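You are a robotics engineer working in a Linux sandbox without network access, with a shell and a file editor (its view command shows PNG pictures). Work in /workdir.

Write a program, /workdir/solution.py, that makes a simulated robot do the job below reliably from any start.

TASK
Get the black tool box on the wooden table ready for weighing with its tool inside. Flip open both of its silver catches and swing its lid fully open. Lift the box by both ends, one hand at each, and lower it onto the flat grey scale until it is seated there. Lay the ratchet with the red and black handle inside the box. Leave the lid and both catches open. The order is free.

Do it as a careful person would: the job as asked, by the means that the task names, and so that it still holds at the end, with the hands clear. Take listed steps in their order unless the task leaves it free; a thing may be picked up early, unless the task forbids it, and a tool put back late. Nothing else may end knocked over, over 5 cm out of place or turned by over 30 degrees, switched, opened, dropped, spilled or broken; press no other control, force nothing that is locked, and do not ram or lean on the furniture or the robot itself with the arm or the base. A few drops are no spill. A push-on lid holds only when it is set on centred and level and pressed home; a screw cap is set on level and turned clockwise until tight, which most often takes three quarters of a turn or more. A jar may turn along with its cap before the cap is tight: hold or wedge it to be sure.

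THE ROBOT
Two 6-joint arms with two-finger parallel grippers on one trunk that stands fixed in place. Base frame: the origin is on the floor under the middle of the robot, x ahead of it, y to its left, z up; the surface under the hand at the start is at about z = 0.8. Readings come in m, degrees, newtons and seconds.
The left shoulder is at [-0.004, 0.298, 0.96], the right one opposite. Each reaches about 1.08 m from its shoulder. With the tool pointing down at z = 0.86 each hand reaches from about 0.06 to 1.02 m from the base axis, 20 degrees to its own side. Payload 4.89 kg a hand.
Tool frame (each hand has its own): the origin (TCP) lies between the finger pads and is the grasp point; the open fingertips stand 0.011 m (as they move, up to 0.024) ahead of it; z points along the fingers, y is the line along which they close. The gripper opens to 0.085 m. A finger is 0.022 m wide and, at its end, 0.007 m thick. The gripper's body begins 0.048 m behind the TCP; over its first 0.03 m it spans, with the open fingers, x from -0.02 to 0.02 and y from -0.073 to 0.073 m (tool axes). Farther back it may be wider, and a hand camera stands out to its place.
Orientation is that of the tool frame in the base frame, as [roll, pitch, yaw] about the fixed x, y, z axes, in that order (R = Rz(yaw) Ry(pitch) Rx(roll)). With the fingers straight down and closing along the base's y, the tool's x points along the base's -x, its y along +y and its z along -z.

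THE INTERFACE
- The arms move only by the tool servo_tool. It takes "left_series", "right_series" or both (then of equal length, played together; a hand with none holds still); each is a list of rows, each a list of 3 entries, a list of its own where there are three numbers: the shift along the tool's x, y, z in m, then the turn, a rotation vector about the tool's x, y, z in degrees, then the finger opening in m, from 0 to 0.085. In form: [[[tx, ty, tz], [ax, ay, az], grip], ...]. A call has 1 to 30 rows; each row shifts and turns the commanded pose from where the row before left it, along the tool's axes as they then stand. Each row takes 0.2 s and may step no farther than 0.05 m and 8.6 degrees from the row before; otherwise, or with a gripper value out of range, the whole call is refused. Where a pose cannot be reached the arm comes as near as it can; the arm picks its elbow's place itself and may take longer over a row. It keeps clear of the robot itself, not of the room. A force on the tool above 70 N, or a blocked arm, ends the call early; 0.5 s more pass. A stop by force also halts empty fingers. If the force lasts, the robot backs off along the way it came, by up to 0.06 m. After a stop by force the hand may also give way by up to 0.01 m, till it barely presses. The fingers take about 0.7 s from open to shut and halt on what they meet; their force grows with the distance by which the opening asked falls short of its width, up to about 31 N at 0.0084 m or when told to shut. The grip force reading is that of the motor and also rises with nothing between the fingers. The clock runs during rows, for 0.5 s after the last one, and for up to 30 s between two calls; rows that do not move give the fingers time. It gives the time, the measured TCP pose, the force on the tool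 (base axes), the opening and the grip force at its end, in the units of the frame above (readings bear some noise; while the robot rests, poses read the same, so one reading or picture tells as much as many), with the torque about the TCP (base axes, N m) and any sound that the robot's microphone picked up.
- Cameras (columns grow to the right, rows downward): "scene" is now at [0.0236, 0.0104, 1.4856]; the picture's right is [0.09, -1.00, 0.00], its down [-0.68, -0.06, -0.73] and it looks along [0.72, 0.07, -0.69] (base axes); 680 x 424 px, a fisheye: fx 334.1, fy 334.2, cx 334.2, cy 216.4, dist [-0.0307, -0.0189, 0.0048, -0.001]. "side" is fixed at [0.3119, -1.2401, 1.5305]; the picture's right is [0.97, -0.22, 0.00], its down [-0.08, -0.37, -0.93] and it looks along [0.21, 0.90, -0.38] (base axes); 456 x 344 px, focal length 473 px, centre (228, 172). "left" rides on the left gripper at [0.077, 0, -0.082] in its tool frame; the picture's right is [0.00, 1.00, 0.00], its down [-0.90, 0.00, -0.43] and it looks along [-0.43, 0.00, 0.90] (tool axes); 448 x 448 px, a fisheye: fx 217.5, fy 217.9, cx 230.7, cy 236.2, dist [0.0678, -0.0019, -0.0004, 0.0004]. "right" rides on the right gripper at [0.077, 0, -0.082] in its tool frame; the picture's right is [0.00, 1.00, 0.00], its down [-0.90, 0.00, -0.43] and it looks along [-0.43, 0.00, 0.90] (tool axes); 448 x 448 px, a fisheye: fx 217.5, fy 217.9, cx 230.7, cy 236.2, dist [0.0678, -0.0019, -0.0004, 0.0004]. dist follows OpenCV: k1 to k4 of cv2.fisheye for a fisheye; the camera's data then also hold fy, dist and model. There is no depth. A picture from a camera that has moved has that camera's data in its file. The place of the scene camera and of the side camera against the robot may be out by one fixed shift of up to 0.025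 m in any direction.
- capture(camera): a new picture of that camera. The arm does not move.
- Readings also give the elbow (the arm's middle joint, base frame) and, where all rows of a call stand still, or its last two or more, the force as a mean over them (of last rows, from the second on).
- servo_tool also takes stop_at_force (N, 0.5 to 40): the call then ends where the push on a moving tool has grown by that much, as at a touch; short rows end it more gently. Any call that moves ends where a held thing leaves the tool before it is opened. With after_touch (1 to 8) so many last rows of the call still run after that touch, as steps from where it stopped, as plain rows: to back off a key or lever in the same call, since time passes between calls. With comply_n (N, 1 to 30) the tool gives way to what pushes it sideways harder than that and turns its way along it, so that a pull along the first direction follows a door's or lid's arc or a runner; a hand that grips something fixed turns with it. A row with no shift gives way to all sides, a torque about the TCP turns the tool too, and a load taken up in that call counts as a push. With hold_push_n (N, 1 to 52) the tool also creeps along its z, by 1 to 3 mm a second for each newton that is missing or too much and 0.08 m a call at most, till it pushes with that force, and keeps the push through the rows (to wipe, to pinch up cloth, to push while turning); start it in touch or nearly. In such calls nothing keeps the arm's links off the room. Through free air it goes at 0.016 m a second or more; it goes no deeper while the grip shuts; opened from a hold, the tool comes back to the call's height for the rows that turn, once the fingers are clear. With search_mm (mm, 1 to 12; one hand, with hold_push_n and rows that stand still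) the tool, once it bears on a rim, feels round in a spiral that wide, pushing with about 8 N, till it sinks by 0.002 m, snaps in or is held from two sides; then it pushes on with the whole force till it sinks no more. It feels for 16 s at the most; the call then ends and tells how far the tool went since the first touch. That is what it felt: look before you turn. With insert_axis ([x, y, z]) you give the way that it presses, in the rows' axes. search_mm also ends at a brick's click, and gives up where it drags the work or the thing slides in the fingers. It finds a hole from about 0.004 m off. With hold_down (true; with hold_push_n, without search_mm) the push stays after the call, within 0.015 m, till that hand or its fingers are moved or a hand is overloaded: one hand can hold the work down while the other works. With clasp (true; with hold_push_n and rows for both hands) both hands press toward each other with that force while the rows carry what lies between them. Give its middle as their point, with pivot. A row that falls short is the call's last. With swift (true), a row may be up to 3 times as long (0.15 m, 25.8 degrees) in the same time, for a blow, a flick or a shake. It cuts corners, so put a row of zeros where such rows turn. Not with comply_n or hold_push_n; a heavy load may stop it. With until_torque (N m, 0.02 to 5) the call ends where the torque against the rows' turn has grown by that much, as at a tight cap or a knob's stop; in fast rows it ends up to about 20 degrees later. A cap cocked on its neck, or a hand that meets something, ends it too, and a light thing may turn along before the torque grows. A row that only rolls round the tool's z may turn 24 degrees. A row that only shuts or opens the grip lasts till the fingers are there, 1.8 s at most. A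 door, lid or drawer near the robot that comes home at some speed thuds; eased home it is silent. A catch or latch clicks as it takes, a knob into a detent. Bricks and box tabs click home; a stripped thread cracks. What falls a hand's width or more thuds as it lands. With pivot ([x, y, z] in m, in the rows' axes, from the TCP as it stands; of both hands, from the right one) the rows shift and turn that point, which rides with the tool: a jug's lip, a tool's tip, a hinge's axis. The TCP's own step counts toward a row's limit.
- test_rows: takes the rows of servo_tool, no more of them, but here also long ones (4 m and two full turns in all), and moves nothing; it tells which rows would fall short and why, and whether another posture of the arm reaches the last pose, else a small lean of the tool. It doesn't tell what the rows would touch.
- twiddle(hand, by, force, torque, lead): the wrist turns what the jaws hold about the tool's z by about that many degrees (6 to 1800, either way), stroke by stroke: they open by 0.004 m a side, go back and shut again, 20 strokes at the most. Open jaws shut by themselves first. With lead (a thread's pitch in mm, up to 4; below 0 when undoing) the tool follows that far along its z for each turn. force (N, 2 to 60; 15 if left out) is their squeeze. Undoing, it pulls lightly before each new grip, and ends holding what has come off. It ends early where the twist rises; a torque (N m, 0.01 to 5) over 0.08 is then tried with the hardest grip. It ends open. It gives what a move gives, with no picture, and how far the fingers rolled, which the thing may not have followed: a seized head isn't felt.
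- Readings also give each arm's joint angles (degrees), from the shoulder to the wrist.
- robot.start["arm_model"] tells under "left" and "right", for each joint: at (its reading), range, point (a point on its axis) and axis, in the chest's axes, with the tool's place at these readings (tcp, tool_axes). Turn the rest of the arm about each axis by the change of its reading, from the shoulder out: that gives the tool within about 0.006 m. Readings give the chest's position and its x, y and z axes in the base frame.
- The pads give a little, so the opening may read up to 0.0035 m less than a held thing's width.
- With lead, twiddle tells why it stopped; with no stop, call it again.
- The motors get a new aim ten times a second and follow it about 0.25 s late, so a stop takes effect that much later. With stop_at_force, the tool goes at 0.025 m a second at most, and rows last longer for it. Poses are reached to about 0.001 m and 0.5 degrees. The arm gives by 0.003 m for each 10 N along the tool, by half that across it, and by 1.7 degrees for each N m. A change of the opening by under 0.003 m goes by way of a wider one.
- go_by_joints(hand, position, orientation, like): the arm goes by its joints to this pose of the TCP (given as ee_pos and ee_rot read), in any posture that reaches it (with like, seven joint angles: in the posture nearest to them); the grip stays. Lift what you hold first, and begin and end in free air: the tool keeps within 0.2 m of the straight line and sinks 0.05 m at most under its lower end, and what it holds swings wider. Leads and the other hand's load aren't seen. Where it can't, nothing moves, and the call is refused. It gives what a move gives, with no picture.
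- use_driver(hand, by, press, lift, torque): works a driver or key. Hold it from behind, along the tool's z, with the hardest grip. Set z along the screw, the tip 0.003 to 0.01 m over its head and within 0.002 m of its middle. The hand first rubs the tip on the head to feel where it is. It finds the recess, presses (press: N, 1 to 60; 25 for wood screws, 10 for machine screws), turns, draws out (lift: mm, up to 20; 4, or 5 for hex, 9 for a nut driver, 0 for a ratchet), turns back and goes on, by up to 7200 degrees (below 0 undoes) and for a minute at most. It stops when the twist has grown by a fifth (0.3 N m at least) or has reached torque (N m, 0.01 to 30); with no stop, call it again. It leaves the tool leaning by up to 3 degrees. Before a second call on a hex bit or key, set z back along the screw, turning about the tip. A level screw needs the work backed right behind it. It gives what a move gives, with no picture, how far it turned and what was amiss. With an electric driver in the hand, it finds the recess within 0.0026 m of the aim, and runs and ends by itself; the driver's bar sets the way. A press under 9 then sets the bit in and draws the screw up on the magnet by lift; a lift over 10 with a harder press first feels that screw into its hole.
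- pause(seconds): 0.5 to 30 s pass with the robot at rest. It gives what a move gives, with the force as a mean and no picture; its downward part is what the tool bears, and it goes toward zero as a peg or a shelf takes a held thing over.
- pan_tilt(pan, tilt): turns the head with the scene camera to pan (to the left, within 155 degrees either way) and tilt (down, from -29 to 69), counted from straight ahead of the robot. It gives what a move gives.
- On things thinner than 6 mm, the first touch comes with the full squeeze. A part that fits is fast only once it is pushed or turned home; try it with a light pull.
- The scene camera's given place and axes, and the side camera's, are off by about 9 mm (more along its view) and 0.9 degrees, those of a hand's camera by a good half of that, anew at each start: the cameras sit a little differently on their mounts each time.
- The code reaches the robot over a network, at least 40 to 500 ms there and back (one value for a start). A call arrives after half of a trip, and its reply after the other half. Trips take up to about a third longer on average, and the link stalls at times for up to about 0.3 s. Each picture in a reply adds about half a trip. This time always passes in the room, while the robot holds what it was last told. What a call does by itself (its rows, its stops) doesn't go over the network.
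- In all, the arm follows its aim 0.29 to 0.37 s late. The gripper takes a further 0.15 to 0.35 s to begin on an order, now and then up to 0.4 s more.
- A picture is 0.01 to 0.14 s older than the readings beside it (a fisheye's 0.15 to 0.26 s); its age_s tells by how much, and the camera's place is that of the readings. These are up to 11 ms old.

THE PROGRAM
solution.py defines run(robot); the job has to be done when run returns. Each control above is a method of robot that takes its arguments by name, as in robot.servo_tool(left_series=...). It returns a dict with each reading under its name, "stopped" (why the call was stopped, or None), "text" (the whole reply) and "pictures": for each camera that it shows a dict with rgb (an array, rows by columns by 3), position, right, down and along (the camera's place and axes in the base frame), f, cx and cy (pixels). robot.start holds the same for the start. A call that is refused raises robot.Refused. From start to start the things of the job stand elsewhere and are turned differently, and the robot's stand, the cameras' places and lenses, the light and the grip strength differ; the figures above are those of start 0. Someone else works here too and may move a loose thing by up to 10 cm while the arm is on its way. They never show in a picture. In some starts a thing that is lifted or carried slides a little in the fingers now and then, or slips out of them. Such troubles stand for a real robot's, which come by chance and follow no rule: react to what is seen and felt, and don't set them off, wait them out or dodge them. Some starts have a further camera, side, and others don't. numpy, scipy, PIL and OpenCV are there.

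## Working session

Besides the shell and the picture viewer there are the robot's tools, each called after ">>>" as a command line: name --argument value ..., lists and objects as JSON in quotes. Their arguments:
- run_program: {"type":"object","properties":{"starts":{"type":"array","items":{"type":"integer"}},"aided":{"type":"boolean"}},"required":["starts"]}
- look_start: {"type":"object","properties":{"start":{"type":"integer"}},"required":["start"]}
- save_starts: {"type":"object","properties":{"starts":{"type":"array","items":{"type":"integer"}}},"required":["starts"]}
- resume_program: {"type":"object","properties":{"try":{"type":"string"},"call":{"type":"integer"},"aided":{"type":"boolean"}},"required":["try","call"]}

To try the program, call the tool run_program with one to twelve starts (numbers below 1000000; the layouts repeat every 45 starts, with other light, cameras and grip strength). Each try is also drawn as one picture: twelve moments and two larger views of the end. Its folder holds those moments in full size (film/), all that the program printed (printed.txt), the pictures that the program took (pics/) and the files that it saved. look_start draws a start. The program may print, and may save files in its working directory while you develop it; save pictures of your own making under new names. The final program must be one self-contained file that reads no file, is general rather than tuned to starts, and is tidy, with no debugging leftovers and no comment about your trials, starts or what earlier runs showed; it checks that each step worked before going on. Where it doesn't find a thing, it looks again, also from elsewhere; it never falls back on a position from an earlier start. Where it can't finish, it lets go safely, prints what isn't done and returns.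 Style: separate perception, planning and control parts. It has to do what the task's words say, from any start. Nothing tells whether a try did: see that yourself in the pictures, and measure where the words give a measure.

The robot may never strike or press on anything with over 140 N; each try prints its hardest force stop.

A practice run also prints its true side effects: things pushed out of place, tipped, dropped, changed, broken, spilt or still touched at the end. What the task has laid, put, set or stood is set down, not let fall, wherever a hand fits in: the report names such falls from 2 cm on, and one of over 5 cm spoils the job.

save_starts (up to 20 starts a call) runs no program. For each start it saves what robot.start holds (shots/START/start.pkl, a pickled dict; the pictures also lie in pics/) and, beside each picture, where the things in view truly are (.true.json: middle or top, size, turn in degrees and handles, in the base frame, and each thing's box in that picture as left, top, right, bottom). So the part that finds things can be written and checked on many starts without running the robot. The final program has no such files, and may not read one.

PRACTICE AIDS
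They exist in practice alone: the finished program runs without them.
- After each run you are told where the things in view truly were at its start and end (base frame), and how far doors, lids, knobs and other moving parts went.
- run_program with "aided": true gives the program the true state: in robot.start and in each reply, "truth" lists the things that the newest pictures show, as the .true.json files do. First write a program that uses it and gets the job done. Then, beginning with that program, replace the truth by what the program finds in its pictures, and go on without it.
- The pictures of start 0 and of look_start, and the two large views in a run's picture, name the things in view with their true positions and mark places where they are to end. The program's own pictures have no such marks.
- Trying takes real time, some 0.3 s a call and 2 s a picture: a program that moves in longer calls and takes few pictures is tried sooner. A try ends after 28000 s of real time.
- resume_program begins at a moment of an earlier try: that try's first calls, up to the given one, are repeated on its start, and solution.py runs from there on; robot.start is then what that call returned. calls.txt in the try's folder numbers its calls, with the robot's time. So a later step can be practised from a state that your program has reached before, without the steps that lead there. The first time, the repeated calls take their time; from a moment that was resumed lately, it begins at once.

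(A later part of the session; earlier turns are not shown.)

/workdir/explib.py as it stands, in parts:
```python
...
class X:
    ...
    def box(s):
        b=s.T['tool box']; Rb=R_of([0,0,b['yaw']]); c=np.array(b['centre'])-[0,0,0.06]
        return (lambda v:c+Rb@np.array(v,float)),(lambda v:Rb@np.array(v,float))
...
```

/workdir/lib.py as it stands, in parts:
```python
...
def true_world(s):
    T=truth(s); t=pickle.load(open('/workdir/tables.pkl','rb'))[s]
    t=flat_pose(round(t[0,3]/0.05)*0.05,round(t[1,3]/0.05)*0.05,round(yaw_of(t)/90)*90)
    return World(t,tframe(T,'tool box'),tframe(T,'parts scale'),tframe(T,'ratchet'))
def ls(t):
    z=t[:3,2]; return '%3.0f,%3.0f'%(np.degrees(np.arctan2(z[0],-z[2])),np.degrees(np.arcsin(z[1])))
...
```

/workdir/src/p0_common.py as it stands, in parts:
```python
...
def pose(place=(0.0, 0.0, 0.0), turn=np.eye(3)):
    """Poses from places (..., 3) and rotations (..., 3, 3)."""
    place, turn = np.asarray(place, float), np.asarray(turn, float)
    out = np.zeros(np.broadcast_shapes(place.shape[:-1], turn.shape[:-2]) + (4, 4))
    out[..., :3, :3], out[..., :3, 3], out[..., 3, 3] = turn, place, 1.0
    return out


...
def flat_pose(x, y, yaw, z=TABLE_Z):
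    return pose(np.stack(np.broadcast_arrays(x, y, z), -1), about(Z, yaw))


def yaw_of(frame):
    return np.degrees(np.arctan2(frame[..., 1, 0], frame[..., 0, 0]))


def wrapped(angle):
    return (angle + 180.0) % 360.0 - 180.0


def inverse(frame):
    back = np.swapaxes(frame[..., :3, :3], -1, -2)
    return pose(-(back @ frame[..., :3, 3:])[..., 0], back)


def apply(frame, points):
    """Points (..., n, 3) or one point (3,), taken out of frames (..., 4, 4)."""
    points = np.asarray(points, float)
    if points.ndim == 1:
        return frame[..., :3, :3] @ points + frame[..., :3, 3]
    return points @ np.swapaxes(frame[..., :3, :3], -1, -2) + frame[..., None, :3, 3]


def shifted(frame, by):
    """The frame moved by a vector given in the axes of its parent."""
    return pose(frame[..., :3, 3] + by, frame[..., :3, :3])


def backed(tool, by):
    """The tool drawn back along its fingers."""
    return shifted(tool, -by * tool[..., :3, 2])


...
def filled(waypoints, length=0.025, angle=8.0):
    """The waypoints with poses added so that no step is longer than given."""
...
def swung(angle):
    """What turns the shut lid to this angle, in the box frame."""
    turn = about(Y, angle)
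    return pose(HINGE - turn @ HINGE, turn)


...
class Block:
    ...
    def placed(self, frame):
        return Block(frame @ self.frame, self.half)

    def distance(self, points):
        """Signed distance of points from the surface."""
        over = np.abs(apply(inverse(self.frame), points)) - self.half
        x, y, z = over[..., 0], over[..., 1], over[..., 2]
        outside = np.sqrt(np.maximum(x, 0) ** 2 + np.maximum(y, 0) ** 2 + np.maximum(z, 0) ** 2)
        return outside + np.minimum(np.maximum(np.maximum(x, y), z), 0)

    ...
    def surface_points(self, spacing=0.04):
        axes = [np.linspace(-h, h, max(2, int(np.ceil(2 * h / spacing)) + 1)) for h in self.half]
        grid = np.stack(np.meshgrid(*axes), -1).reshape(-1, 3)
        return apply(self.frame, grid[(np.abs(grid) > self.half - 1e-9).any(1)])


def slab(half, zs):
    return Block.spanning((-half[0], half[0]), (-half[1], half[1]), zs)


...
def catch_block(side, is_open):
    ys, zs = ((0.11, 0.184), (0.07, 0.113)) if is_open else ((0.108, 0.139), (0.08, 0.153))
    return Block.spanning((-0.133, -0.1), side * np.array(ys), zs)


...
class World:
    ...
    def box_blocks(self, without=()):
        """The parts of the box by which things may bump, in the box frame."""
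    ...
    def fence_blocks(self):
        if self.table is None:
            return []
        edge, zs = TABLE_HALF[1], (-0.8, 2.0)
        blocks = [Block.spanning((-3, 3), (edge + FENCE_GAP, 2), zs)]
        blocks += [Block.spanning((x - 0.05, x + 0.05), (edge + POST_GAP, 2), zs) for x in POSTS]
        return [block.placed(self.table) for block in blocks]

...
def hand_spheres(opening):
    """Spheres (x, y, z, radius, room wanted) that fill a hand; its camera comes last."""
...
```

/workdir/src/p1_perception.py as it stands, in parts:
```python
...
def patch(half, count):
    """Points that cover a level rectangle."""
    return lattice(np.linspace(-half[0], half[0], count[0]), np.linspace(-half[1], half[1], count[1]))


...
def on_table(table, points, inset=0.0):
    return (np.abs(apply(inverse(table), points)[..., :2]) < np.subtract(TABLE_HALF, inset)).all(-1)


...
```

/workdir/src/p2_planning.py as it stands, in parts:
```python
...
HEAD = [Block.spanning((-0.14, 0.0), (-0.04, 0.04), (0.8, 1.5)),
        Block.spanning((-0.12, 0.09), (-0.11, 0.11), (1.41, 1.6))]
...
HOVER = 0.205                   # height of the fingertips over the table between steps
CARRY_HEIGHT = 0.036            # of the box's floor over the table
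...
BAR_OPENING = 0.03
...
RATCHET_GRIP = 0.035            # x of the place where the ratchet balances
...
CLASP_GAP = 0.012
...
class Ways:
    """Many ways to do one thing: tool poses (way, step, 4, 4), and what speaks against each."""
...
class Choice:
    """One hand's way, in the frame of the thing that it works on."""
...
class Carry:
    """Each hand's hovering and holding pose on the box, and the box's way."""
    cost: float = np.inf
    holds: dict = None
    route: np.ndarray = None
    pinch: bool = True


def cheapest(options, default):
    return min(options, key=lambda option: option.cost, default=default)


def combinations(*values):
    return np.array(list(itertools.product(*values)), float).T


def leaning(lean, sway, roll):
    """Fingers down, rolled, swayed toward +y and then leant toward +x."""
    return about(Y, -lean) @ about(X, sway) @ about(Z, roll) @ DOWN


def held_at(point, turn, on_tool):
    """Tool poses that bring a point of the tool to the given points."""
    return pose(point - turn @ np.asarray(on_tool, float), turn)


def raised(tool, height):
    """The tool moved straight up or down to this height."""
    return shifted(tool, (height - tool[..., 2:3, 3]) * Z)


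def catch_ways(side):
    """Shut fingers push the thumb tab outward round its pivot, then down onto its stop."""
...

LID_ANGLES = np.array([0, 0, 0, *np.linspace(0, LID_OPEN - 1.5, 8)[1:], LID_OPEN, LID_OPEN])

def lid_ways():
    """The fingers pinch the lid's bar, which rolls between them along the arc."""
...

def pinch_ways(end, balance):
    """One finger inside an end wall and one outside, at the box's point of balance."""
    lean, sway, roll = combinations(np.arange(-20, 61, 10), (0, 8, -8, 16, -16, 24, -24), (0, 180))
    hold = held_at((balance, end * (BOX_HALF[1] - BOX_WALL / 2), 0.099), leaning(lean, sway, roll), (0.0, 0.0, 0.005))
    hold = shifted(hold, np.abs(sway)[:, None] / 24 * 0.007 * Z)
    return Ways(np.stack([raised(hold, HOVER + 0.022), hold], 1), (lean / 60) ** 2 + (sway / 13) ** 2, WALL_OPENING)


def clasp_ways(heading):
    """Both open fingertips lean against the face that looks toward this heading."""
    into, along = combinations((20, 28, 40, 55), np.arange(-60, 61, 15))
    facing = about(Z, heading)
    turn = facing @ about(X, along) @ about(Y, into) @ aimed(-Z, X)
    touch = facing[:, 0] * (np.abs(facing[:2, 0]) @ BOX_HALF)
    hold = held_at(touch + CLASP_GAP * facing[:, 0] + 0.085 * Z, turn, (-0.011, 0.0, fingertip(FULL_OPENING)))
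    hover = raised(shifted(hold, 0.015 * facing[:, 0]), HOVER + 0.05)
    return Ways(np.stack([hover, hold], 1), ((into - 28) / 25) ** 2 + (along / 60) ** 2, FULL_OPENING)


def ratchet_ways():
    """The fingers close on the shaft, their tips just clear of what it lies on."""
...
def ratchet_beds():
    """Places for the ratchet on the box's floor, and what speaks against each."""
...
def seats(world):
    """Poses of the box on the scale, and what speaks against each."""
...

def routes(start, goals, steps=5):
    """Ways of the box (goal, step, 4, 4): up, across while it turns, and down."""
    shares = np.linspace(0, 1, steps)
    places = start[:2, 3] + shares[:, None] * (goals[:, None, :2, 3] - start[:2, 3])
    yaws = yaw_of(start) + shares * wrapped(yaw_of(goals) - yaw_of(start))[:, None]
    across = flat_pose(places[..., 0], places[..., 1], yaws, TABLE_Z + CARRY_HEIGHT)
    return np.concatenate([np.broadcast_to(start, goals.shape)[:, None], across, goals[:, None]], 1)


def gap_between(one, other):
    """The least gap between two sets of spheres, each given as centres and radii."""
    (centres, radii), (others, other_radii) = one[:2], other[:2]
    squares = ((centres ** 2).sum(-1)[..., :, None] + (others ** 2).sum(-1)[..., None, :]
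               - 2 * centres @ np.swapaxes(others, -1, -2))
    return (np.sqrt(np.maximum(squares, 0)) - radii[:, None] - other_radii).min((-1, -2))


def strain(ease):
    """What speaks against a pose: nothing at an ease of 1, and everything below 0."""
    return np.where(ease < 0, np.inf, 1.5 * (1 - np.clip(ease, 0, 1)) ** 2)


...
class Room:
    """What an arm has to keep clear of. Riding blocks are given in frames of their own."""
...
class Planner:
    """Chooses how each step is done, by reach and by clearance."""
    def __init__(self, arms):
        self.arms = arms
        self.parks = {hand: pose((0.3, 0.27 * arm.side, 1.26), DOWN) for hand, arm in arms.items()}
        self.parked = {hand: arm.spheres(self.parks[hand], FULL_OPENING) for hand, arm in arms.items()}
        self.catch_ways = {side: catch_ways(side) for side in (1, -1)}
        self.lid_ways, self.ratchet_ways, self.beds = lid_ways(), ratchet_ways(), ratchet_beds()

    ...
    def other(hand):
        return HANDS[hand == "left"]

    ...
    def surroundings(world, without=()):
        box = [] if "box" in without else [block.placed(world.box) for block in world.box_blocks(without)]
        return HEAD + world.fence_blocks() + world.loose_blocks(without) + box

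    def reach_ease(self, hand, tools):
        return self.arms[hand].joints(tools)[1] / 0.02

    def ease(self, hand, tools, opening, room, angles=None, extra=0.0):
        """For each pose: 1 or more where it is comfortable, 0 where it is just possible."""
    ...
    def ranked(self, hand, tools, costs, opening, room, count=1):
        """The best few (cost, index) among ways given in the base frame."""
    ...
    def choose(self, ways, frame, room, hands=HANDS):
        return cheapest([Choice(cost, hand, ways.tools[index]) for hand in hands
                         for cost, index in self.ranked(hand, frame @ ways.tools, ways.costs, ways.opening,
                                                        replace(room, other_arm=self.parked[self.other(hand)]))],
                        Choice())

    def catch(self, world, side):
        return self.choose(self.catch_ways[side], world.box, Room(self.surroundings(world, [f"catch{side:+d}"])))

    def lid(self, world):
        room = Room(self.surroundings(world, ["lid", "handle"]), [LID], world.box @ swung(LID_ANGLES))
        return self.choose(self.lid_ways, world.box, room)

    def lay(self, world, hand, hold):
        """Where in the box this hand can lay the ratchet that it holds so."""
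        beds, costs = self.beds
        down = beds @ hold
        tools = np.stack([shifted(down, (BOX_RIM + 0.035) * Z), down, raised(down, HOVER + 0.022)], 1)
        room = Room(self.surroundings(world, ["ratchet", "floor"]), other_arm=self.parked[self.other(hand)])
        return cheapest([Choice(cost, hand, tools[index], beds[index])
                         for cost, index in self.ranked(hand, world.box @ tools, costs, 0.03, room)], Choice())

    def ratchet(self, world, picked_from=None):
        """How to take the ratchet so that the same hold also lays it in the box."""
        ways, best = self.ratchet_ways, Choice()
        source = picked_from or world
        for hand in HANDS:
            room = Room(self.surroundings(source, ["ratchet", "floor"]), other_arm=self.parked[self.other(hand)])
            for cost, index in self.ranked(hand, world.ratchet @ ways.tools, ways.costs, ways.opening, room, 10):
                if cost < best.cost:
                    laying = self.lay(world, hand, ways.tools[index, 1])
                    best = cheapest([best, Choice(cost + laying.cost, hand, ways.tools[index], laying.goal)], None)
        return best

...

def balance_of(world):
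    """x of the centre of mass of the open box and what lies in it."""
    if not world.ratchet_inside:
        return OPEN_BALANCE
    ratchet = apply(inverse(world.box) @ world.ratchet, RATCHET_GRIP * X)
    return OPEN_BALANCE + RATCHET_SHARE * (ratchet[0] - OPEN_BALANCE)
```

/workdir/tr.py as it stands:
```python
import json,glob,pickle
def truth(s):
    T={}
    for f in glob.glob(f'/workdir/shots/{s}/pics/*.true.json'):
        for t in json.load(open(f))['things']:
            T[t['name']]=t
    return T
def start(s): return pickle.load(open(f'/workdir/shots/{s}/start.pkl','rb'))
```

```bash
cd /workdir; python3 - <<'E'
s=open('src/p2_planning.py').read()

# lid: optional early release
a=s.index('LID_ANGLES = '); b=s.index('def pinch_ways')
s=s[:a]+'''def lid_ways(release):
    """The fingers pinch the lid's bar, which rolls between them up to the angle of release.

    Gives the ways and the lid's angle at each of their steps.
    """
    first, last, sway, roll = combinations((5, 20, 35, 50, 65), np.arange(-45, 76, 15),
                                           np.arange(-45, 46, 15), (90, 270))
    angles = np.linspace(0, release, 8)
    lean = first[:, None] + (last - first)[:, None] * angles / release
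    arc = held_at(apply(swung(angles), LID_BAR), leaning(lean, sway[:, None], roll[:, None]), (0.0, 0.0, 0.007))
    before, after = backed(arc[:, :1], 0.04), backed(arc[:, -1:], 0.04)
    tools = np.concatenate([raised(before, HOVER + 0.022), before, arc, after, shifted(after, 0.04 * Z)], 1)
    costs = ((first - 35) / 60) ** 2 + ((first - last - 30) / 120) ** 2 + (sway / 50) ** 2
    return Ways(tools, costs + (LID_OPEN - release) / 12, BAR_OPENING), np.r_[0, 0, angles, LID_OPEN, LID_OPEN]


'''+s[b:]
s=s.replace("(0, 8, -8, 16, -16, 24, -24), (0, 180))","(0, 10, -10, 20, -20), (0, 180))").replace("np.abs(sway)[:, None] / 24 * 0.007 * Z","np.abs(sway)[:, None] / 20 * 0.006 * Z").replace("(sway / 13) ** 2","(sway / 12) ** 2")
s=s.replace("combinations((20, 28, 40, 55), np.arange(-60, 61, 15))","combinations((10, 18, 28, 45), np.arange(-60, 61, 15))")
s=s.replace("    hold = held_at(touch + CLASP_GAP * facing[:, 0] + 0.085 * Z, turn,","    height = np.interp(into, (10, 28), (0.11, 0.085))[:, None] * Z\n    hold = held_at(touch + CLASP_GAP * facing[:, 0] + height, turn,")
s=s.replace("((into - 28) / 25) ** 2","((into - 24) / 28) ** 2")
s=s.replace("        self.lid_ways, self.ratchet_ways, self.beds = lid_ways(), ratchet_ways(), ratchet_beds()","        self.lid_ways = [lid_ways(release) for release in (LID_OPEN - 1.5, 95.0, 86.0)]\n        self.ratchet_ways, self.beds = ratchet_ways(), ratchet_beds()")
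s=s.replace('''        room = Room(self.surroundings(world, ["lid", "handle"]), [LID], world.box @ swung(LID_ANGLES))
        return self.choose(self.lid_ways, world.box, room)
''','''        blocks, best = self.surroundings(world, ["lid", "handle"]), Choice()
        for ways, angles in self.lid_ways:
            if ways.costs.min() < best.cost:
                best = cheapest([best, self.choose(ways, world.box, Room(blocks, [LID], world.box @ swung(angles)))], None)
        return best
''')
a=s.index('def routes('); b=s.index('def gap_between')
s=s[:a]+'''def route(start, goal, height):
    """The box's way: up, across while it turns, and down."""
    ends = [raised(frame, TABLE_Z + height) for frame in (start, goal)]
    return np.concatenate([start[None], filled(ends, 0.08, 15.0), goal[None]])


def holds_for(world, pinch):
    """Pairs of ways to hold the box, left hand first, and what speaks against each pair."""
    if pinch:
        pairs = [([pinch_ways(end, balance_of(world)) for end in (1, -1)], 1.0)]
    else:
        pairs = [([clasp_ways(heading), clasp_ways(heading + 180)], cost) for heading, cost in ((90, 1.6), (0, 6.0))]
    return [(ways[::order], cost) for ways, cost in pairs for order in (1, -1)]


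'''+s[b:]
a=s.index('    def ratchet(self'); b=s.index('def balance_of')
s=s[:a]+'''    def ratchet(self, world):
        """How to take the ratchet so that the same hold also lays it in the box."""
        ways, best = self.ratchet_ways, Choice()
        for hand in HANDS:
            room = Room(self.surroundings(world, ["ratchet", "floor"]), other_arm=self.parked[self.other(hand)])
            for cost, index in self.ranked(hand, world.ratchet @ ways.tools, ways.costs, ways.opening, room, 10):
                if cost < best.cost:
                    laying = self.lay(world, hand, ways.tools[index, 1])
                    best = cheapest([best, Choice(cost + laying.cost, hand, ways.tools[index], laying.goal)], None)
        return best

    def box_is_clear(self, world, frames):
        """For poses of the box, whether it stays off the fence and the robot's trunk."""
        parts = [BODY, LID.placed(swung(world.lid)), catch_block(1, True), catch_block(-1, True)]
        points = apply(frames, np.concatenate([part.surface_points(0.1) for part in parts]))
        clear = points[..., 0].min(-1) > 0.08
        for block in HEAD + world.fence_blocks():
            clear &= block.distance(points).min(-1) > 0.015
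        for arm in self.arms.values():
            clear &= np.linalg.norm((points - arm.shoulder)[..., :2], axis=-1).min(-1) > 0.1
        return clear

    def carry(self, world, goal):
        """How both hands take the box to the goal: pinching its end walls, or clasping it while it is shut."""
        way = route(world.box, goal, CARRY_HEIGHT)
        if not world.ratchet_inside and not stays_off(way, RATCHET, world.ratchet, 0.015).all():
            way = route(world.box, goal, CARRY_HEIGHT + 0.013)
        if not self.box_is_clear(world, way[1:]).all():
            return Carry()
        frames, steps = np.concatenate([way[:1], way, way[-1:]]), [0] + [1] * len(way) + [0]
        room = Room(self.surroundings(world, ["box", "ratchet"]), world.box_blocks(), frames)
        best = Carry()
        for pair, base in holds_for(world, bool(world.lid)):
            if base >= best.cost:
                continue
            tools = [frames @ ways.tools[:, steps] for ways in pair]
            ranks = [self.ranked(hand, own, ways.costs, ways.opening, room, 6)
                     for hand, own, ways in zip(HANDS, tools, pair)]
            for picks in itertools.product(*ranks):
                cost = base + picks[0][0] + picks[1][0]
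                if cost < best.cost:
                    bulk = [self.arms[hand].spheres(own[index], ways.opening)
                            for hand, own, ways, (_, index) in zip(HANDS, tools, pair, picks)]
                    holds = {hand: ways.tools[index] for hand, ways, (_, index) in zip(HANDS, pair, picks)}
                    best = cheapest([best, Carry(cost + strain((gap_between(*bulk).min() - 0.02) / 0.04), holds, way)], None)
        return best


def stays_off(boxes, block, frame, room):
    """For poses of the box, whether its footprint keeps this far from a thing on the table."""
    points = apply(inverse(boxes) @ frame, patch(block.half, (9, 9)))
    return slab(BOX_HALF, (-1.0, 1.0)).distance(points).min(-1) > room


@dataclass
class Step:
    kind: str                   # "open", "ratchet" or "carry"
    goal: np.ndarray = None
    onto_scale: bool = False


class Strategy:
    """Finds an order of steps, with stops for the box where it is out of reach as it stands.

    A state is a pose of the box and a phase: shut, open, or open with the
    ratchet in it. The cheapest path is found with hopeful costs; its steps are
    then planned in full, and the search is repeated till a path holds up.
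    """

    def __init__(self, planner, world, with_stops):
        self.planner, self.world = planner, world
        seat_frames, seat_costs = seats(world)
        stops = self._stops() if with_stops else np.zeros((0, 4, 4))
        self.frames = np.concatenate([world.box[None], seat_frames, stops])
        self.seated = np.zeros(len(self.frames), bool)
        self.seated[:len(seat_frames) + 1] = [world.on_scale] + [True] * len(seat_frames)
        self.seat_costs = np.concatenate([[0.0], seat_costs, np.zeros(len(stops))])
        self.phase = 2 if world.ratchet_inside else 1 if world.lid else 0
        off_ratchet = np.where(stays_off(self.frames, RATCHET, world.ratchet, 0.02), 0.0, np.inf)
        off_ratchet[0] = 0.0
        pinches = self._carry_costs(self._world_at(0, 2))
        clasps = self._carry_costs(self._world_at(0, 0)) if self.phase == 0 else pinches
        self.carries = [clasps + off_ratchet + 2.5 * self.seated, pinches + off_ratchet, pinches]
        self.advances = [self._opening_costs(), self._laying_costs()]
        self.checked = set()

    def _stops(self):
        world = self.world
        grid = itertools.product(np.arange(0.36, 1.0, 0.06), np.arange(-0.9, 0.5, 0.06), np.arange(0, 360, 15))
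        frames = flat_pose(*np.array(list(grid)).T)
        footprint = apply(frames, patch(np.add(BOX_HALF, 0.015), (7, 13)))
        frames = frames[world.bare(footprint).all(-1)]
        return frames[stays_off(frames, SCALE, world.scale, 0.025)]

    def _world_at(self, node, phase):
        world = replace(self.world, box=self.frames[node], on_scale=self.seated[node])
        if phase > 0:
            world = replace(world, lid=LID_OPEN, open_catches=frozenset((1, -1)))
        if phase > 1:
            inside = inverse(self.world.box) @ world.ratchet if world.ratchet_inside else pose(-RATCHET_GRIP * X)
            world = replace(world, ratchet_inside=True, ratchet=world.box @ inside)
        return world

    def _hold_costs(self, hand, ways, world, clear):
        """Half of the cost of each way to hold the box, at each of its poses."""
        planner, parts = self.planner, world.box_blocks()
        tools = self.frames[:, None] @ ways.tools[:, 1]
        costs = ways.costs / 2 + strain(planner.reach_ease(hand, tools)) + clear[:, None]
        spheres = hand_spheres(ways.opening)
        centres = apply(ways.tools[:, 1], spheres[:, :3])
        costs[:, np.any([(part.distance(centres) < spheres[:, 3] + spheres[:, 4]).any(-1) for part in parts], 0)] = np.inf
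        nodes, picks = np.nonzero(np.isfinite(costs))
        for some in np.array_split(np.arange(len(nodes)), len(nodes) // 2000 + 1):
            room = Room(HEAD + world.fence_blocks(), [LID.placed(swung(world.lid))], self.frames[nodes[some]])
            costs[nodes[some], picks[some]] += strain(planner.ease(hand, tools[nodes[some], picks[some]], ways.opening, room))
        return costs.astype(np.float32), tools

    def _carry_costs(self, world):
        count = len(self.frames)
        clear = np.where(self.planner.box_is_clear(world, self.frames), 0.0, np.inf)
        clear[0] = 0.0
        best = np.full((count, count), np.inf, np.float32)
        for pair, base in holds_for(world, bool(world.lid)):
            tables = [self._hold_costs(hand, ways, world, clear) for hand, ways in zip(HANDS, pair)]
            nodes = np.flatnonzero(np.isfinite(tables[0][0].min(1) + tables[1][0].min(1)))
            bulk = [self.planner.arms[hand].spheres(tools[nodes, costs[nodes].argmin(1)], ways.opening)
                    for hand, ways, (costs, tools) in zip(HANDS, pair, tables)]
            nodes = nodes[gap_between(*bulk) > np.where(self.seated[nodes] | (nodes == 0), -0.05, 0.03)]
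            total = np.full((len(nodes), len(nodes)), base, np.float32)
            for costs, _ in tables:
                least = np.full_like(total, np.inf)
                for column in costs[nodes].T:
                    if np.isfinite(column).any():
                        np.minimum(least, column[:, None] + column, out=least)
                total += least
            best[np.ix_(nodes, nodes)] = np.minimum(best[np.ix_(nodes, nodes)], total)
        yaws, places = yaw_of(self.frames), self.frames[:, :2, 3]
        best += (wrapped(yaws[:, None] - yaws) / 120) ** 2 + np.linalg.norm(places[:, None] - places, axis=-1)
        return best + self.seat_costs

    def _reach_costs(self, ways, steps, stride=1):
        tools = self.frames[:, None, None] @ ways.tools[::stride][:, steps]
        return np.min([(ways.costs[::stride] + strain(self.planner.reach_ease(hand, tools).min(-1))).min(1)
                       for hand in HANDS], 0)

    def _opening_costs(self):
        if self.phase > 0:
            return np.zeros(len(self.frames))
        costs = np.min([self._reach_costs(ways, [2, -3], 7) for ways, _ in self.planner.lid_ways[::2]], 0)
        for side in {1, -1} - self.world.open_catches:
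            costs += self._reach_costs(self.planner.catch_ways[side], [-2])
        costs[0] = 0.0
        return costs

    def _laying_costs(self):
        return np.where(self.seated, 0.3, 0.0)

    def _cheapest_path(self):
        to_go, moves = [None] * 3, [None] * 3
        for phase in (2, 1, 0)[:3 - self.phase]:
            costs = np.where(self.seated, 0.0, np.inf) if phase == 2 else self.advances[phase] + to_go[phase + 1]
            moves[phase] = np.full(len(costs), -1)
            for _ in range(3):
                through = self.carries[phase] + costs
                better = through.min(1) < costs
                moves[phase] = np.where(better, through.argmin(1), moves[phase])
                costs = np.minimum(costs, through.min(1))
            to_go[phase] = costs
        path, node, phase = [], 0, self.phase
        while np.isfinite(to_go[self.phase][0]) and not (phase == 2 and moves[2][node] < 0):
            path.append((phase, node, moves[phase][node]))
            node, phase = (node, phase + 1) if moves[phase][node] < 0 else (moves[phase][node], phase)
        return to_go[self.phase][0], path

    def _similar(self, node):
        offsets = inverse(self.frames[node]) @ self.frames
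        return np.flatnonzero((np.linalg.norm(offsets[:, :2, 3], axis=1) < 0.07) & (np.abs(yaw_of(offsets)) < 16))

    def _check(self, phase, node, goal):
        """Plans one step in full and corrects its cost; tells whether the hopeful one held."""
        planner, world = self.planner, self._world_at(node, phase)
        if goal >= 0:
            costs, entry, similar = self.carries[phase], (node, goal), np.ix_(self._similar(node), self._similar(goal))
            cost = planner.carry(world, self.frames[goal]).cost + self.seat_costs[goal]
        else:
            costs, entry, similar = self.advances[phase], node, self._similar(node)
            cost = planner.ratchet(world).cost if phase else planner.opening_cost(world)
        rise = max(cost - costs[entry], 0.0)
        costs[similar] += min(rise, 1.0) / 2
        costs[entry] += rise - min(rise, 1.0) / 2
        return rise < 0.3

    def search(self):
        """The cost and the steps of the best plan that holds up; no steps if there is none."""
        for _ in range(300):
            cost, path = self._cheapest_path()
            for entry in reversed(path):
                if entry not in self.checked:
                    self.checked.add(entry)
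                    if not self._check(*entry):
                        break
            else:
                return cost, [Step("carry", self.frames[goal], self.seated[goal]) if goal >= 0
                              else Step("ratchet" if phase else "open") for phase, _, goal in path]
        return np.inf, []


'''+s[b:]
s=s.replace('''    def lay(self''','''    def opening_cost(self, world):
        catches = sum(self.catch(world, side).cost for side in {1, -1} - world.open_catches)
        return catches + (self.lid(replace(world, open_catches=frozenset((1, -1)))).cost if np.isfinite(catches) else 0)

    def lay(self''')
s=s.replace("    route: np.ndarray = None\n    pinch: bool = True\n","    route: np.ndarray = None\n")
open('src/p2_planning.py','w').write(s)
E
cat >> lib.py <<'E'
def fake_bare(w):
    def bare(p):
        loc=apply(inverse(w.table),p)
        return on_table(w.table,p,0.0)&~((loc[...,0]>0.33)&(loc[...,1]>-0.42))|(slab((0.11,0.21),(-1,1)).placed(w.box).distance(p)<0)
    return bare
def describe(P,w,steps):
    out=[]
    for st in steps:
        if st.kind=='open':
            c=[P.catch(w,1),P.catch(w,-1)]; w=replace(w,open_catches=frozenset((1,-1))); l=P.lid(w); w=replace(w,lid=LID_OPEN)
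            bar=apply(l.tools[-3],(0,0,0.007))-HINGE; ang=np.degrees(np.arctan2(bar[2],-bar[0]))-5
            out.append('open[%.1f %.1f %.1f@%.0f]'%(c[0].cost,c[1].cost,l.cost,ang))
        elif st.kind=='ratchet':
            c=P.ratchet(w); out.append('rat[%.1f]'%c.cost); w=replace(w,ratchet_inside=True,ratchet=w.box@c.goal)
        else:
            c=P.carry(w,st.goal); 
            kind='pinch' if w.lid else 'clasp' if c.holds and abs(c.holds['left'][1][1,3])>0.15 else 'LONG'
            out.append('%s[%.1f %s→%s%.2f,%.2f,%.0f]'%(kind,c.cost,('L%s R%s'%(ls(c.holds['left'][1]),ls(c.holds['right'][1]))).replace(' ','') if c.holds else '','S ' if st.onto_scale else '',*st.goal[:2,3],yaw_of(st.goal)))
            w=replace(w,ratchet=st.goal@inverse(w.box)@w.ratchet if w.ratchet_inside else w.ratchet,box=st.goal)
    return ' '.join(out)
E
cat > t3.py <<'E'
from lib import *
r=start(0); P=Planner({h:Arm(h,r) for h in HANDS})
for s in (list(map(int,sys.argv[1:])) or range(45)):
    t0=time.time(); w=true_world(s); w.bare=fake_bare(w)
    S=Strategy(P,w,False); cost,steps=S.search(); c0=cost; t1=time.time()
    if cost>5: S=Strategy(P,w,True); t1=time.time(); cost,steps=S.search()
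    print('%2d %.2f %5.2f %4.0f'%(s,*w.box[:2,3],yaw_of(w.box)),'%.1f %.1f'%(c0,cost),describe(P,w,steps),'n%d c%d %.0f+%.0fs'%(len(S.frames),len(S.checked),t1-t0,time.time()-t1),flush=True)
E
export OMP_NUM_THREADS=1 OPENBLAS_NUM_THREADS=1; (timeout 550 python3 t3.py $(seq 0 22) > o1.txt 2>&1 &); timeout 550 python3 t3.py $(seq 23 44) > o2.txt 2>&1; sleep 5; cat o1.txt o2.txt
```

```text
 0 0.88  0.01  151 7.5 5.0 clasp[2.2 L-30,10R-0,-28→0.36,-0.06,180] open[0.0 0.0 0.3@103] pinch[1.5 L30,0R30,0→S 0.58,0.17,156] rat[0.0] n755 c21 6+3s
 1 0.75  0.27   59 8.8 inf  n1263 c493 14+40s
 2 0.68  0.31  144 6.1 6.2 open[0.0 0.0 1.9@103] pinch[2.6 L10,10R0,0→S 0.32,0.08,170] rat[0.0] n1239 c71 12+9s
 3 0.83  0.15   32 3.5 3.5 open[0.0 0.0 1.1@103] rat[0.0] pinch[2.2 L40,0R40,0→S 0.46,0.09,90] n63 c5 1+0s
 4 0.90  0.06   33 4.6 4.6 open[0.0 0.1 2.2@95] pinch[1.8 L0,0R50,0→S 0.52,0.19,50] rat[0.0] n63 c5 1+0s
 5 0.74 -0.01 -102 10.4 9.1 LONG[6.7 L45,-0R-19,14→0.66,-0.00,-30] open[0.0 0.0 0.4@103] rat[0.4] pinch[1.0 L0,0R-10,0→S 0.38,0.20,-59] n1117 c177 11+16s
 6 0.63  0.21   -4 1.4 1.4 open[0.0 0.0 0.3@103] rat[0.0] pinch[1.0 L0,0R0,0→S 0.34,0.17,-28] n63 c3 1+0s
 7 0.79  0.12    6 inf 8.0 open[0.0 0.0 0.9@103] rat[0.0] pinch[1.0 L0,0R10,0→0.72,-0.06,0] pinch[5.9 L0,10R-20,20→S 0.48,0.43,-71] n1401 c188 10+25s
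 8 0.93 -0.17   85 15.2 15.2 LONG[7.5 L-14,-44R45,-0→S 0.96,0.17,58] open[0.0 1.2 2.1@103] rat[0.4] n135 c49 2+2s
 9 0.89  0.16 -162 7.4 4.9 clasp[2.2 L0,18R-30,-10→0.36,0.06,180] open[0.0 0.0 0.3@103] rat[0.4] pinch[1.5 L20,0R20,0→S 0.61,0.13,-142] n441 c13 7+1s
23 0.69  0.04   85 2.9 2.9 open[0.0 0.1 0.8@103] rat[0.0] pinch[1.9 L-10,0R50,0→S 0.33,0.10,81] n63 c3 1+0s
24 0.86  0.19   -5 3.4 3.4 open[0.0 0.0 1.5@95] rat[0.0] pinch[1.9 L10,10R20,0→S 0.48,0.27,-1] n63 c7 1+0s
25 0.90  0.30   95 inf inf  n1105 c0 8+0s
26 0.89  0.16   18 5.4 4.6 clasp[2.3 L30,-18R30,18→0.72,-0.06,15] open[0.0 0.0 0.9@103] rat[0.0] pinch[1.0 L0,0R0,0→S 0.54,0.24,37] n841 c48 5+5s
27 0.85  0.07 -154 inf 7.1 clasp[3.1 L-15,10R-30,-28→0.48,-0.00,90] open[0.0 0.0 0.3@103] rat[0.0] pinch[2.1 L30,0R40,0→S 0.51,0.33,78] n1335 c56 11+7s
28 0.90  0.29  -29 4.4 4.4 open[0.1 0.0 1.5@95] rat[0.0] pinch[2.6 L30,10R40,0→S 0.51,0.24,-44] n63 c5 1+0s
29 0.72 -0.12  -68 3.9 3.9 open[0.0 0.0 0.3@103] pinch[2.2 L40,0R0,0→S 0.30,0.03,-31] rat[0.8] n63 c9 1+0s
30 0.84  0.25   29 6.3 4.8 clasp[3.2 L45,-10R45,18→0.72,0.18,15] open[0.0 0.0 0.4@103] pinch[1.0 L0,0R10,0→S 0.48,0.07,-12] rat[0.4] n683 c12 4+1s
31 0.68  0.17    0 2.0 2.0 open[0.0 0.0 0.4@103] rat[0.0] pinch[1.0 L0,0R0,0→S 0.42,0.07,-52] n63 c3 1+0s
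32 0.87  0.04  -18 3.7 3.7 open[0.0 0.0 1.6@95] pinch[1.2 L20,0R0,0→S 0.51,0.11,48] rat[0.0] n63 c5 1+0s
33 0.81  0.05  161 5.3 5.3 clasp[1.8 L-15,18R-0,-18→S 0.38,0.08,113] open[0.0 0.0 0.3@103] rat[0.0] n1051 c38 9+4s
34 0.74  0.18   21 2.3 2.3 open[0.0 0.0 0.4@103] pinch[1.2 L10,0R20,0→S 0.41,0.25,12] rat[0.4] n63 c7 1+0s
35 0.84 -0.08    2 3.1 3.1 open[0.0 0.0 1.5@95] rat[0.1] pinch[1.0 L10,0R0,0→S 0.55,0.02,44] n63 c3 1+0s
36 0.76 -0.97  -97 inf inf  n753 c0 5+0s
37 0.81  0.09   86 11.2 8.6 LONG[6.6 L-28,0R45,-0→0.66,-0.12,75] open[0.0 0.0 0.4@103] rat[0.0] pinch[1.4 L-10,0R20,0→S 0.46,0.17,96] n885 c4 9+1s
38 0.70  0.15  158 5.2 6.2 clasp[1.9 L0,10R-0,-28→0.66,-0.06,150] open[0.0 0.4 1.6@103] rat[0.2] pinch[1.4 L20,0R20,0→S 0.34,-0.02,-162] n1141 c168 8+23s
39 0.76  0.13   13 2.5 2.5 open[0.0 0.0 0.8@103] pinch[1.0 L0,0R10,0→S 0.45,-0.04,32] rat[0.0] n63 c5 1+0s
40 0.73 -0.07   27 2.4 2.4 open[0.0 0.0 0.8@103] rat[0.0] pinch[1.0 L0,0R0,0→S 0.38,0.09,60] n63 c3 1+0s
41 0.71  0.07  114 8.4 5.4 clasp[2.5 L-45,10R-0,-28→0.54,-0.00,135] open[0.0 0.0 0.3@103] rat[0.0] pinch[1.2 L20,0R0,0→S 0.31,0.13,174] n1277 c20 19+2s
42 0.91  0.28  -18 4.8 4.8 open[0.0 0.0 1.5@95] pinch[1.9 L30,0R40,0→S 0.56,0.20,-38] rat[0.0] n63 c20 2+0s
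43 0.91  0.30   21 inf 6.9 clasp[4.4 L30,-10R60,18→0.66,-0.00,0] open[0.0 0.0 0.4@103] pinch[1.2 L-10,0R-10,0→S 0.57,0.43,-52] rat[0.0] n1173 c131 10+14s
44 0.90  0.23  144 inf inf  n615 c0 5+0s
```

```bash
cd /workdir; sleep 200; cat o1.txt | tail -n +11; ps aux | grep t3.py | head -3
```

```text
10 0.66  0.14 -177 7.1 4.6 clasp[1.9 L0,10R-0,-28→0.60,-0.00,135] open[0.0 0.1 0.3@103] rat[0.0] pinch[1.6 L20,0R0,0→S 0.32,0.07,168] n1251 c59 12+11s
11 0.81  0.24  -90 inf inf  n1091 c8 8+1s
12 0.67 -0.18   -6 1.9 1.9 open[0.0 0.0 0.3@103] rat[0.2] pinch[1.0 L0,0R0,0→S 0.35,-0.18,-10] n63 c3 1+0s
13 0.82  0.10 -153 7.6 6.0 clasp[1.9 L0,28R-30,-28→0.54,0.24,-150] open[0.0 0.0 0.3@103] pinch[2.1 L20,0R20,0→0.72,0.06,150] rat[0.0] pinch[1.2 L20,0R0,0→S 0.41,0.03,146] n1141 c172 11+20s
14 0.94  0.16   19 6.8 4.3 clasp[2.5 L-0,-28R45,18→0.72,0.12,0] open[0.0 0.0 0.4@103] rat[0.0] pinch[1.7 L0,0R0,10→S 0.67,0.46,-47] n805 c5 6+0s
15 0.95  0.30  177 8.3 4.8 clasp[2.2 L-30,28R-30,-28→0.42,0.12,150] open[0.0 0.0 0.6@103] rat[0.1] pinch[1.2 L20,0R0,0→S 0.63,0.37,178] n493 c9 7+1s
16 0.86 -0.00   -2 4.2 4.2 open[0.0 0.0 2.4@86] rat[0.4] pinch[1.1 L10,0R10,0→S 0.59,-0.10,12] n63 c3 1+1s
17 0.92 -0.11   76 inf 13.5 LONG[7.2 L-25,-42R45,-0→0.84,-0.12,45] clasp[2.5 L-0,-28R45,10→0.72,-0.12,0] open[0.0 0.0 0.4@103] rat[0.0] pinch[2.7 L20,0R20,10→S 0.91,0.20,-14] n143 c51 2+2s
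18 0.76 -0.17  164 inf inf  n395 c0 3+0s
19 0.91  0.25   -2 inf 7.3 open[0.0 0.0 1.5@95] pinch[2.6 L20,10R50,0→0.42,-0.00,-15] rat[0.0] pinch[1.4 L-10,0R-10,0→S 0.56,0.40,-61] n1247 c30 9+2s
20 0.86  0.12   -5 3.3 3.3 open[0.0 0.0 1.5@95] rat[0.2] pinch[1.2 L10,0R20,0→S 0.51,0.23,32] n63 c3 1+0s
21 0.84  0.09 -170 5.3 5.3 clasp[1.8 L-15,28R-15,-28→S 0.58,0.02,122] open[0.0 0.1 0.3@103] rat[0.0] n477 c3 4+0s
22 0.89 -0.05   12 4.3 4.3 open[0.0 0.0 2.4@86] pinch[1.2 L10,0R20,0→S 0.60,0.08,49] rat[0.0] n63 c5 1+0s
agent     2392  0.0  0.0   4320  2556 ?        S    19:52   0:00 grep t3.py
```

```bash
cd /workdir; ls runs/006_start31 runs/007_start32; grep -il "dragged" -r runs | head; for r in 006_start31 007_start32 008_start32; do echo == $r; cut -c1-150 runs/$r/printed.txt | grep -v "^    {" | head -40; done
```

```text
runs/006_start31:
calls.txt
film
film.png
pics
printed.txt
solution.py

runs/007_start32:
calls.txt
film
film.png
pics
printed.txt
solution.py
== 006_start31
lift t 89.5 | left p[0.6891 0.3698 0.906 ] e[ 2.1 -0.2 -4. ] F[0.25, -0.56, -9.59] M[-0.01, 0.07, 0.04] w0.004 g18.4 | right p[ 0.6869 -0.0264  0.9063
lift t 92.5 | left p[0.6882 0.3707 0.9307] e[ 1.2  0.7 -4.3] F[1.34, 0.01, -11.61] M[0.17, 0.06, 0.27] w0.004 g18.6 | right p[ 0.6878 -0.0252  0.9327]
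{'left tool box catch': {'name': 'left tool box catch', 'centre': [0.578, 0.319, 0.96], 'handles': [[0.564, 0.336, 0.962]], 'moves': 'turns', 'axis': 
carry t 98.4 | left p[0.4291 0.277  0.9366] e[3.1 0.  1.6] F[3.64, 3.59, -5.32] M[0.3, -0.3, 0.24] w0.004 g17.7 | right p[ 0.427  -0.1189  0.9349] e[ 
lower t 101.2 | left p[0.4278 0.2775 0.9291] e[1.8 0.5 4.1] F[-0.73, 1.5, 2.13] M[0.26, -0.25, 0.32] w0.004 g17.9 | right p[ 0.4259 -0.1186  0.9287] e
lower t 103.5 | left p[0.4271 0.2778 0.9232] e[1.1 0.8 3.2] F[-1.13, 2.65, -0.29] M[0.09, -0.18, 0.26] w0.004 g18.7 | right p[ 0.4245 -0.1182  0.9249]
lower t 105.7 | left p[0.4267 0.2771 0.9198] e[0.7 0.1 2.8] F[-0.57, 2.98, -2.36] M[0.04, -0.17, 0.29] w0.004 g18.2 | right p[ 0.4249 -0.1186  0.9225]
lower t 107.9 | left p[0.4268 0.2777 0.9186] e[0.8 0.7 4.6] F[-2.28, 3.13, 3.42] M[0.08, -0.1, 0.29] w0.004 g18.0 | right p[ 0.425  -0.1183  0.9207] e
lower t 110.1 | left p[0.4272 0.2776 0.9185] e[1.2 0.6 7.5] F[-2.23, 3.88, 10.15] M[0.07, 0.01, 0.28] w0.004 g18.2 | right p[ 0.4257 -0.1185  0.9194] 
grip t 113.2 | left p[0.4269 0.2773 0.9201] e[0.9 0.3 9.1] F[-0.39, -0.31, -1.63] M[-0.01, -0.02, -0.02] w0.0498 g0.1 | right p[ 0.4255 -0.1184  0.920
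away t 115.4 | left p[0.4262 0.277  1.0509] e[0.2 0.  0.9] F[0.1, 0.5, 0.5] M[0.03, 0.02, -0.02] w0.0498 g0.0 | right p[ 0.4264 -0.1199  1.0502] e[ 0.
away t 117.9 | left p[0.4269 0.3803 1.0991] e[ 0.9  1.3 -0.9] F[0.0, 0.4, 0.1] M[0.02, 0.02, 0.04] w0.0498 g0.0 | right p[ 0.4267 -0.3209  1.0997] e[ 
== 007_start32
pre t 3.9 | left p[0.9324 0.2605 1.0417] e[-0.7  0.6  2.1] F[0.4, 0.2, 0.1] M[0.03, 0.07, -0.02] w0.085 g0.0 | right p[ 0.7862 -0.1865  1.04  ] e[-1.9
in t 6.8 | left p[0.9291 0.2511 0.8892] e[-0.9  0.7 -0.4] F[-0.13, 0.24, -0.13] M[-0.02, -0.01, 0.0] w0.085 g0.2 | right p[ 0.7914 -0.1781  0.8923] e[
gap 0 t 10.3 | left p[0.9264 0.2409 0.8888] e[-0.5  0.  -0.8] F[0.07, 0.46, 0.0] M[0.05, -0.02, -0.05] w0.085 g0.1 | right p[ 0.7948 -0.1678  0.8893] 
gap -0.003 t 12.5 | left p[0.9262 0.2408 0.8889] e[ 0.2  2.8 -0.7] F[3.61, 6.11, -0.43] M[0.13, -0.05, -0.12] w0.085 g0.1 | right p[ 0.7948 -0.1677  0
gap -0.006 t 14.7 | left p[0.9262 0.2407 0.8889] e[ 1.1  5.5 -0.7] F[4.69, 13.22, -3.03] M[0.15, -0.17, -0.1] w0.085 g0.1 | right p[ 0.7949 -0.1676  0
slide t 17.6 | left p[0.8754 0.2419 0.8891] e[ 0.3  6.7 -0.5] F[7.22, 14.21, -1.46] M[0.09, -0.1, 0.03] w0.0856 g0.1 | right p[ 0.7459 -0.1667  0.8888
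Traceback (most recent call last):
  File "solution.py", line 72, in run
    both('slide',gap=g,dx=-0.05); x.state()
                                  ~~~~~~~^^
  File "solution.py", line 53, in state
    print('   ',{k.replace('tool box','tb'):(v.get('now') if 'now' in v else (v['centre'],v['yaw'],v['tilt'])) for k,v in s.T.items() if 'inside' not 
                                                                                          ~^^^^^^^
KeyError: 'yaw'
== 008_start32
pre t 3.9 | left p[0.9328 0.2609 1.0415] e[-0.3  1.   1.9] F[0.6, 0.5, 0.0] M[0.01, 0.08, -0.04] w0.085 g0.0 | right p[ 0.786  -0.1859  1.0399] e[-2.1
in t 6.8 | left p[0.9295 0.2515 0.8894] e[-0.5  1.1 -0.2] F[-0.13, 0.23, -0.14] M[-0.02, -0.01, 0.0] w0.085 g0.2 | right p[ 0.7914 -0.178   0.8918] e[
gap -0.006 t 10.9 | left p[0.9261 0.2409 0.8881] e[ 1.   5.7 -1.5] F[7.11, 10.95, -0.86] M[0.19, -0.08, -0.11] w0.0858 g0.3 | right p[ 0.7949 -0.1673 
gap -0.012 t 13.4 | left p[0.926  0.241  0.8882] e[ 2.8 11.5 -1.4] F[8.7, 25.25, -4.12] M[0.26, -0.03, -0.1] w0.0858 g0.0 | right p[ 0.7952 -0.1672  0
lift t 16.3 | left p[0.9254 0.242  0.9044] e[ 2.2 12.5 -5.2] F[8.41, 27.16, -11.07] M[0.37, -0.1, -0.1] w0.0858 g0.1 | right p[ 0.7967 -0.1668  0.9009
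move t 20.7 | left p[0.8042 0.1988 0.9041] e[ 0.9 11.5 -5.5] F[-1.81, 28.28, -11.5] M[0.35, 0.07, -0.07] w0.0858 g0.0 | right p[ 0.8186 -0.2295  0.904
carry t 26.3 | left p[0.9601 0.13   0.904 ] e[ 4.  13.4 -5.6] F[13.11, 24.51, -10.71] M[0.24, -0.16, 0.05] w0.0858 g0.0 | right p[ 0.7632 -0.2503  0.9
wait t 32.5 | left p[0.9601 0.1299 0.9041] e[ 4.  13.3 -5.5] F[12.88, 23.95, -10.87] M[0.29, -0.11, 0.05] w0.0858 g0.2 | right p[ 0.7632 -0.2503  0.90
down t 35.5 | left p[0.9609 0.1305 0.8898] e[ 4.8 13.9  0.2] F[13.44, 26.25, -2.7] M[0.11, -0.13, 0.13] w0.0858 g0.1 | right p[ 0.7633 -0.2494  0.89  
off t 38.0 | left p[0.9717 0.1459 0.8889] e[ 0.6  1.1 -0.7] F[-0.02, 0.3, 0.0] M[-0.03, -0.01, -0.02] w0.0852 g0.1 | right p[ 0.752  -0.2709  0.8901] 
off t 40.6 | left p[0.9689 0.1486 1.0895] e[-2.2  3.8 -0.1] F[0.2, 0.7, -0.9] M[-0.03, 0.0, 0.01] w0.0852 g0.1 | right p[ 0.7508 -0.2728  1.0923] e[-0
above t 43.7 | right p[ 0.4161 -0.1194  0.8946] e[-2.9  0.6 -1.4] F[-0.3, 0.8, -0.9] M[-0.03, -0.03, 0.01] w0.0604 g0.0 []
{'name': 'ratchet', 'centre': [0.419, -0.12, 0.816], 'size': [0.199, 0.034, 0.032], 'yaw': -138.0, 'tilt': 0, 'foot_top_z': [0.8, 0.832], 'handles': [
down t 47.0 | right p[ 0.4274 -0.1116  0.8259] e[-0.5  0.4 -1.1] F[0.05, 0.13, -0.22] M[-0.02, 0.0, 0.0] w0.0604 g0.2 []
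grip t 48.8 | right p[ 0.4274 -0.1116  0.826 ] e[-0.5  0.4 -1. ] F[0.3, -0.26, 0.04] M[-0.02, 0.03, -0.02] w0.0229 g20.6 []
up t 52.6 | right p[ 0.4282 -0.1118  0.8406] e[ 0.3  0.2 -1.4] F[0.08, 0.13, -2.39] M[0.08, -0.09, -0.03] w0.0229 g21.3 []
{'name': 'ratchet', 'centre': [0.419, -0.12, 0.831], 'size': [0.199, 0.034, 0.032], 'yaw': -138.0, 'tilt': 0, 'foot_top_z': [0.814, 0.848], 'handles':
up t 59.1 | right p[ 0.4278 -0.1113  0.9267] e[-0.1  0.7 -0.3] F[-0.09, 0.1, -2.26] M[0.08, -0.13, 0.03] w0.0229 g21.1 []
{'name': 'ratchet', 'centre': [0.419, -0.119, 0.917], 'size': [0.199, 0.034, 0.032], 'yaw': -138.0, 'tilt': 0, 'foot_top_z': [0.9, 0.933], 'handles': 
down t 61.8 | right p[ 0.4278 -0.1123  0.8456] e[-0.1 -0.3 -1.4] F[0.15, 0.06, -2.67] M[0.07, -0.11, 0.0] w0.0229 g20.4 []
touch t 64.6 | right p[ 0.4274 -0.112   0.826 ] e[0. 0. 0.] F[-0.1, -0.5, -1.5] M[0.05, -0.08, 0.0] w0.0229 g20.8 ["stopped in row 10 (right hand): th
grip t 66.5 | right p[ 0.4275 -0.112   0.8261] e[0.1 0.  0.1] F[-0.01, 0.06, -0.33] M[0.04, 0.01, 0.01] w0.0505 g0.1 []
up t 68.1 | right p[ 0.4278 -0.1116  0.9283] e[-0.1  0.4  1.3] F[0.4, -0.2, 0.7] M[0.0, 0.0, -0.02] w0.0505 g0.1 []
```

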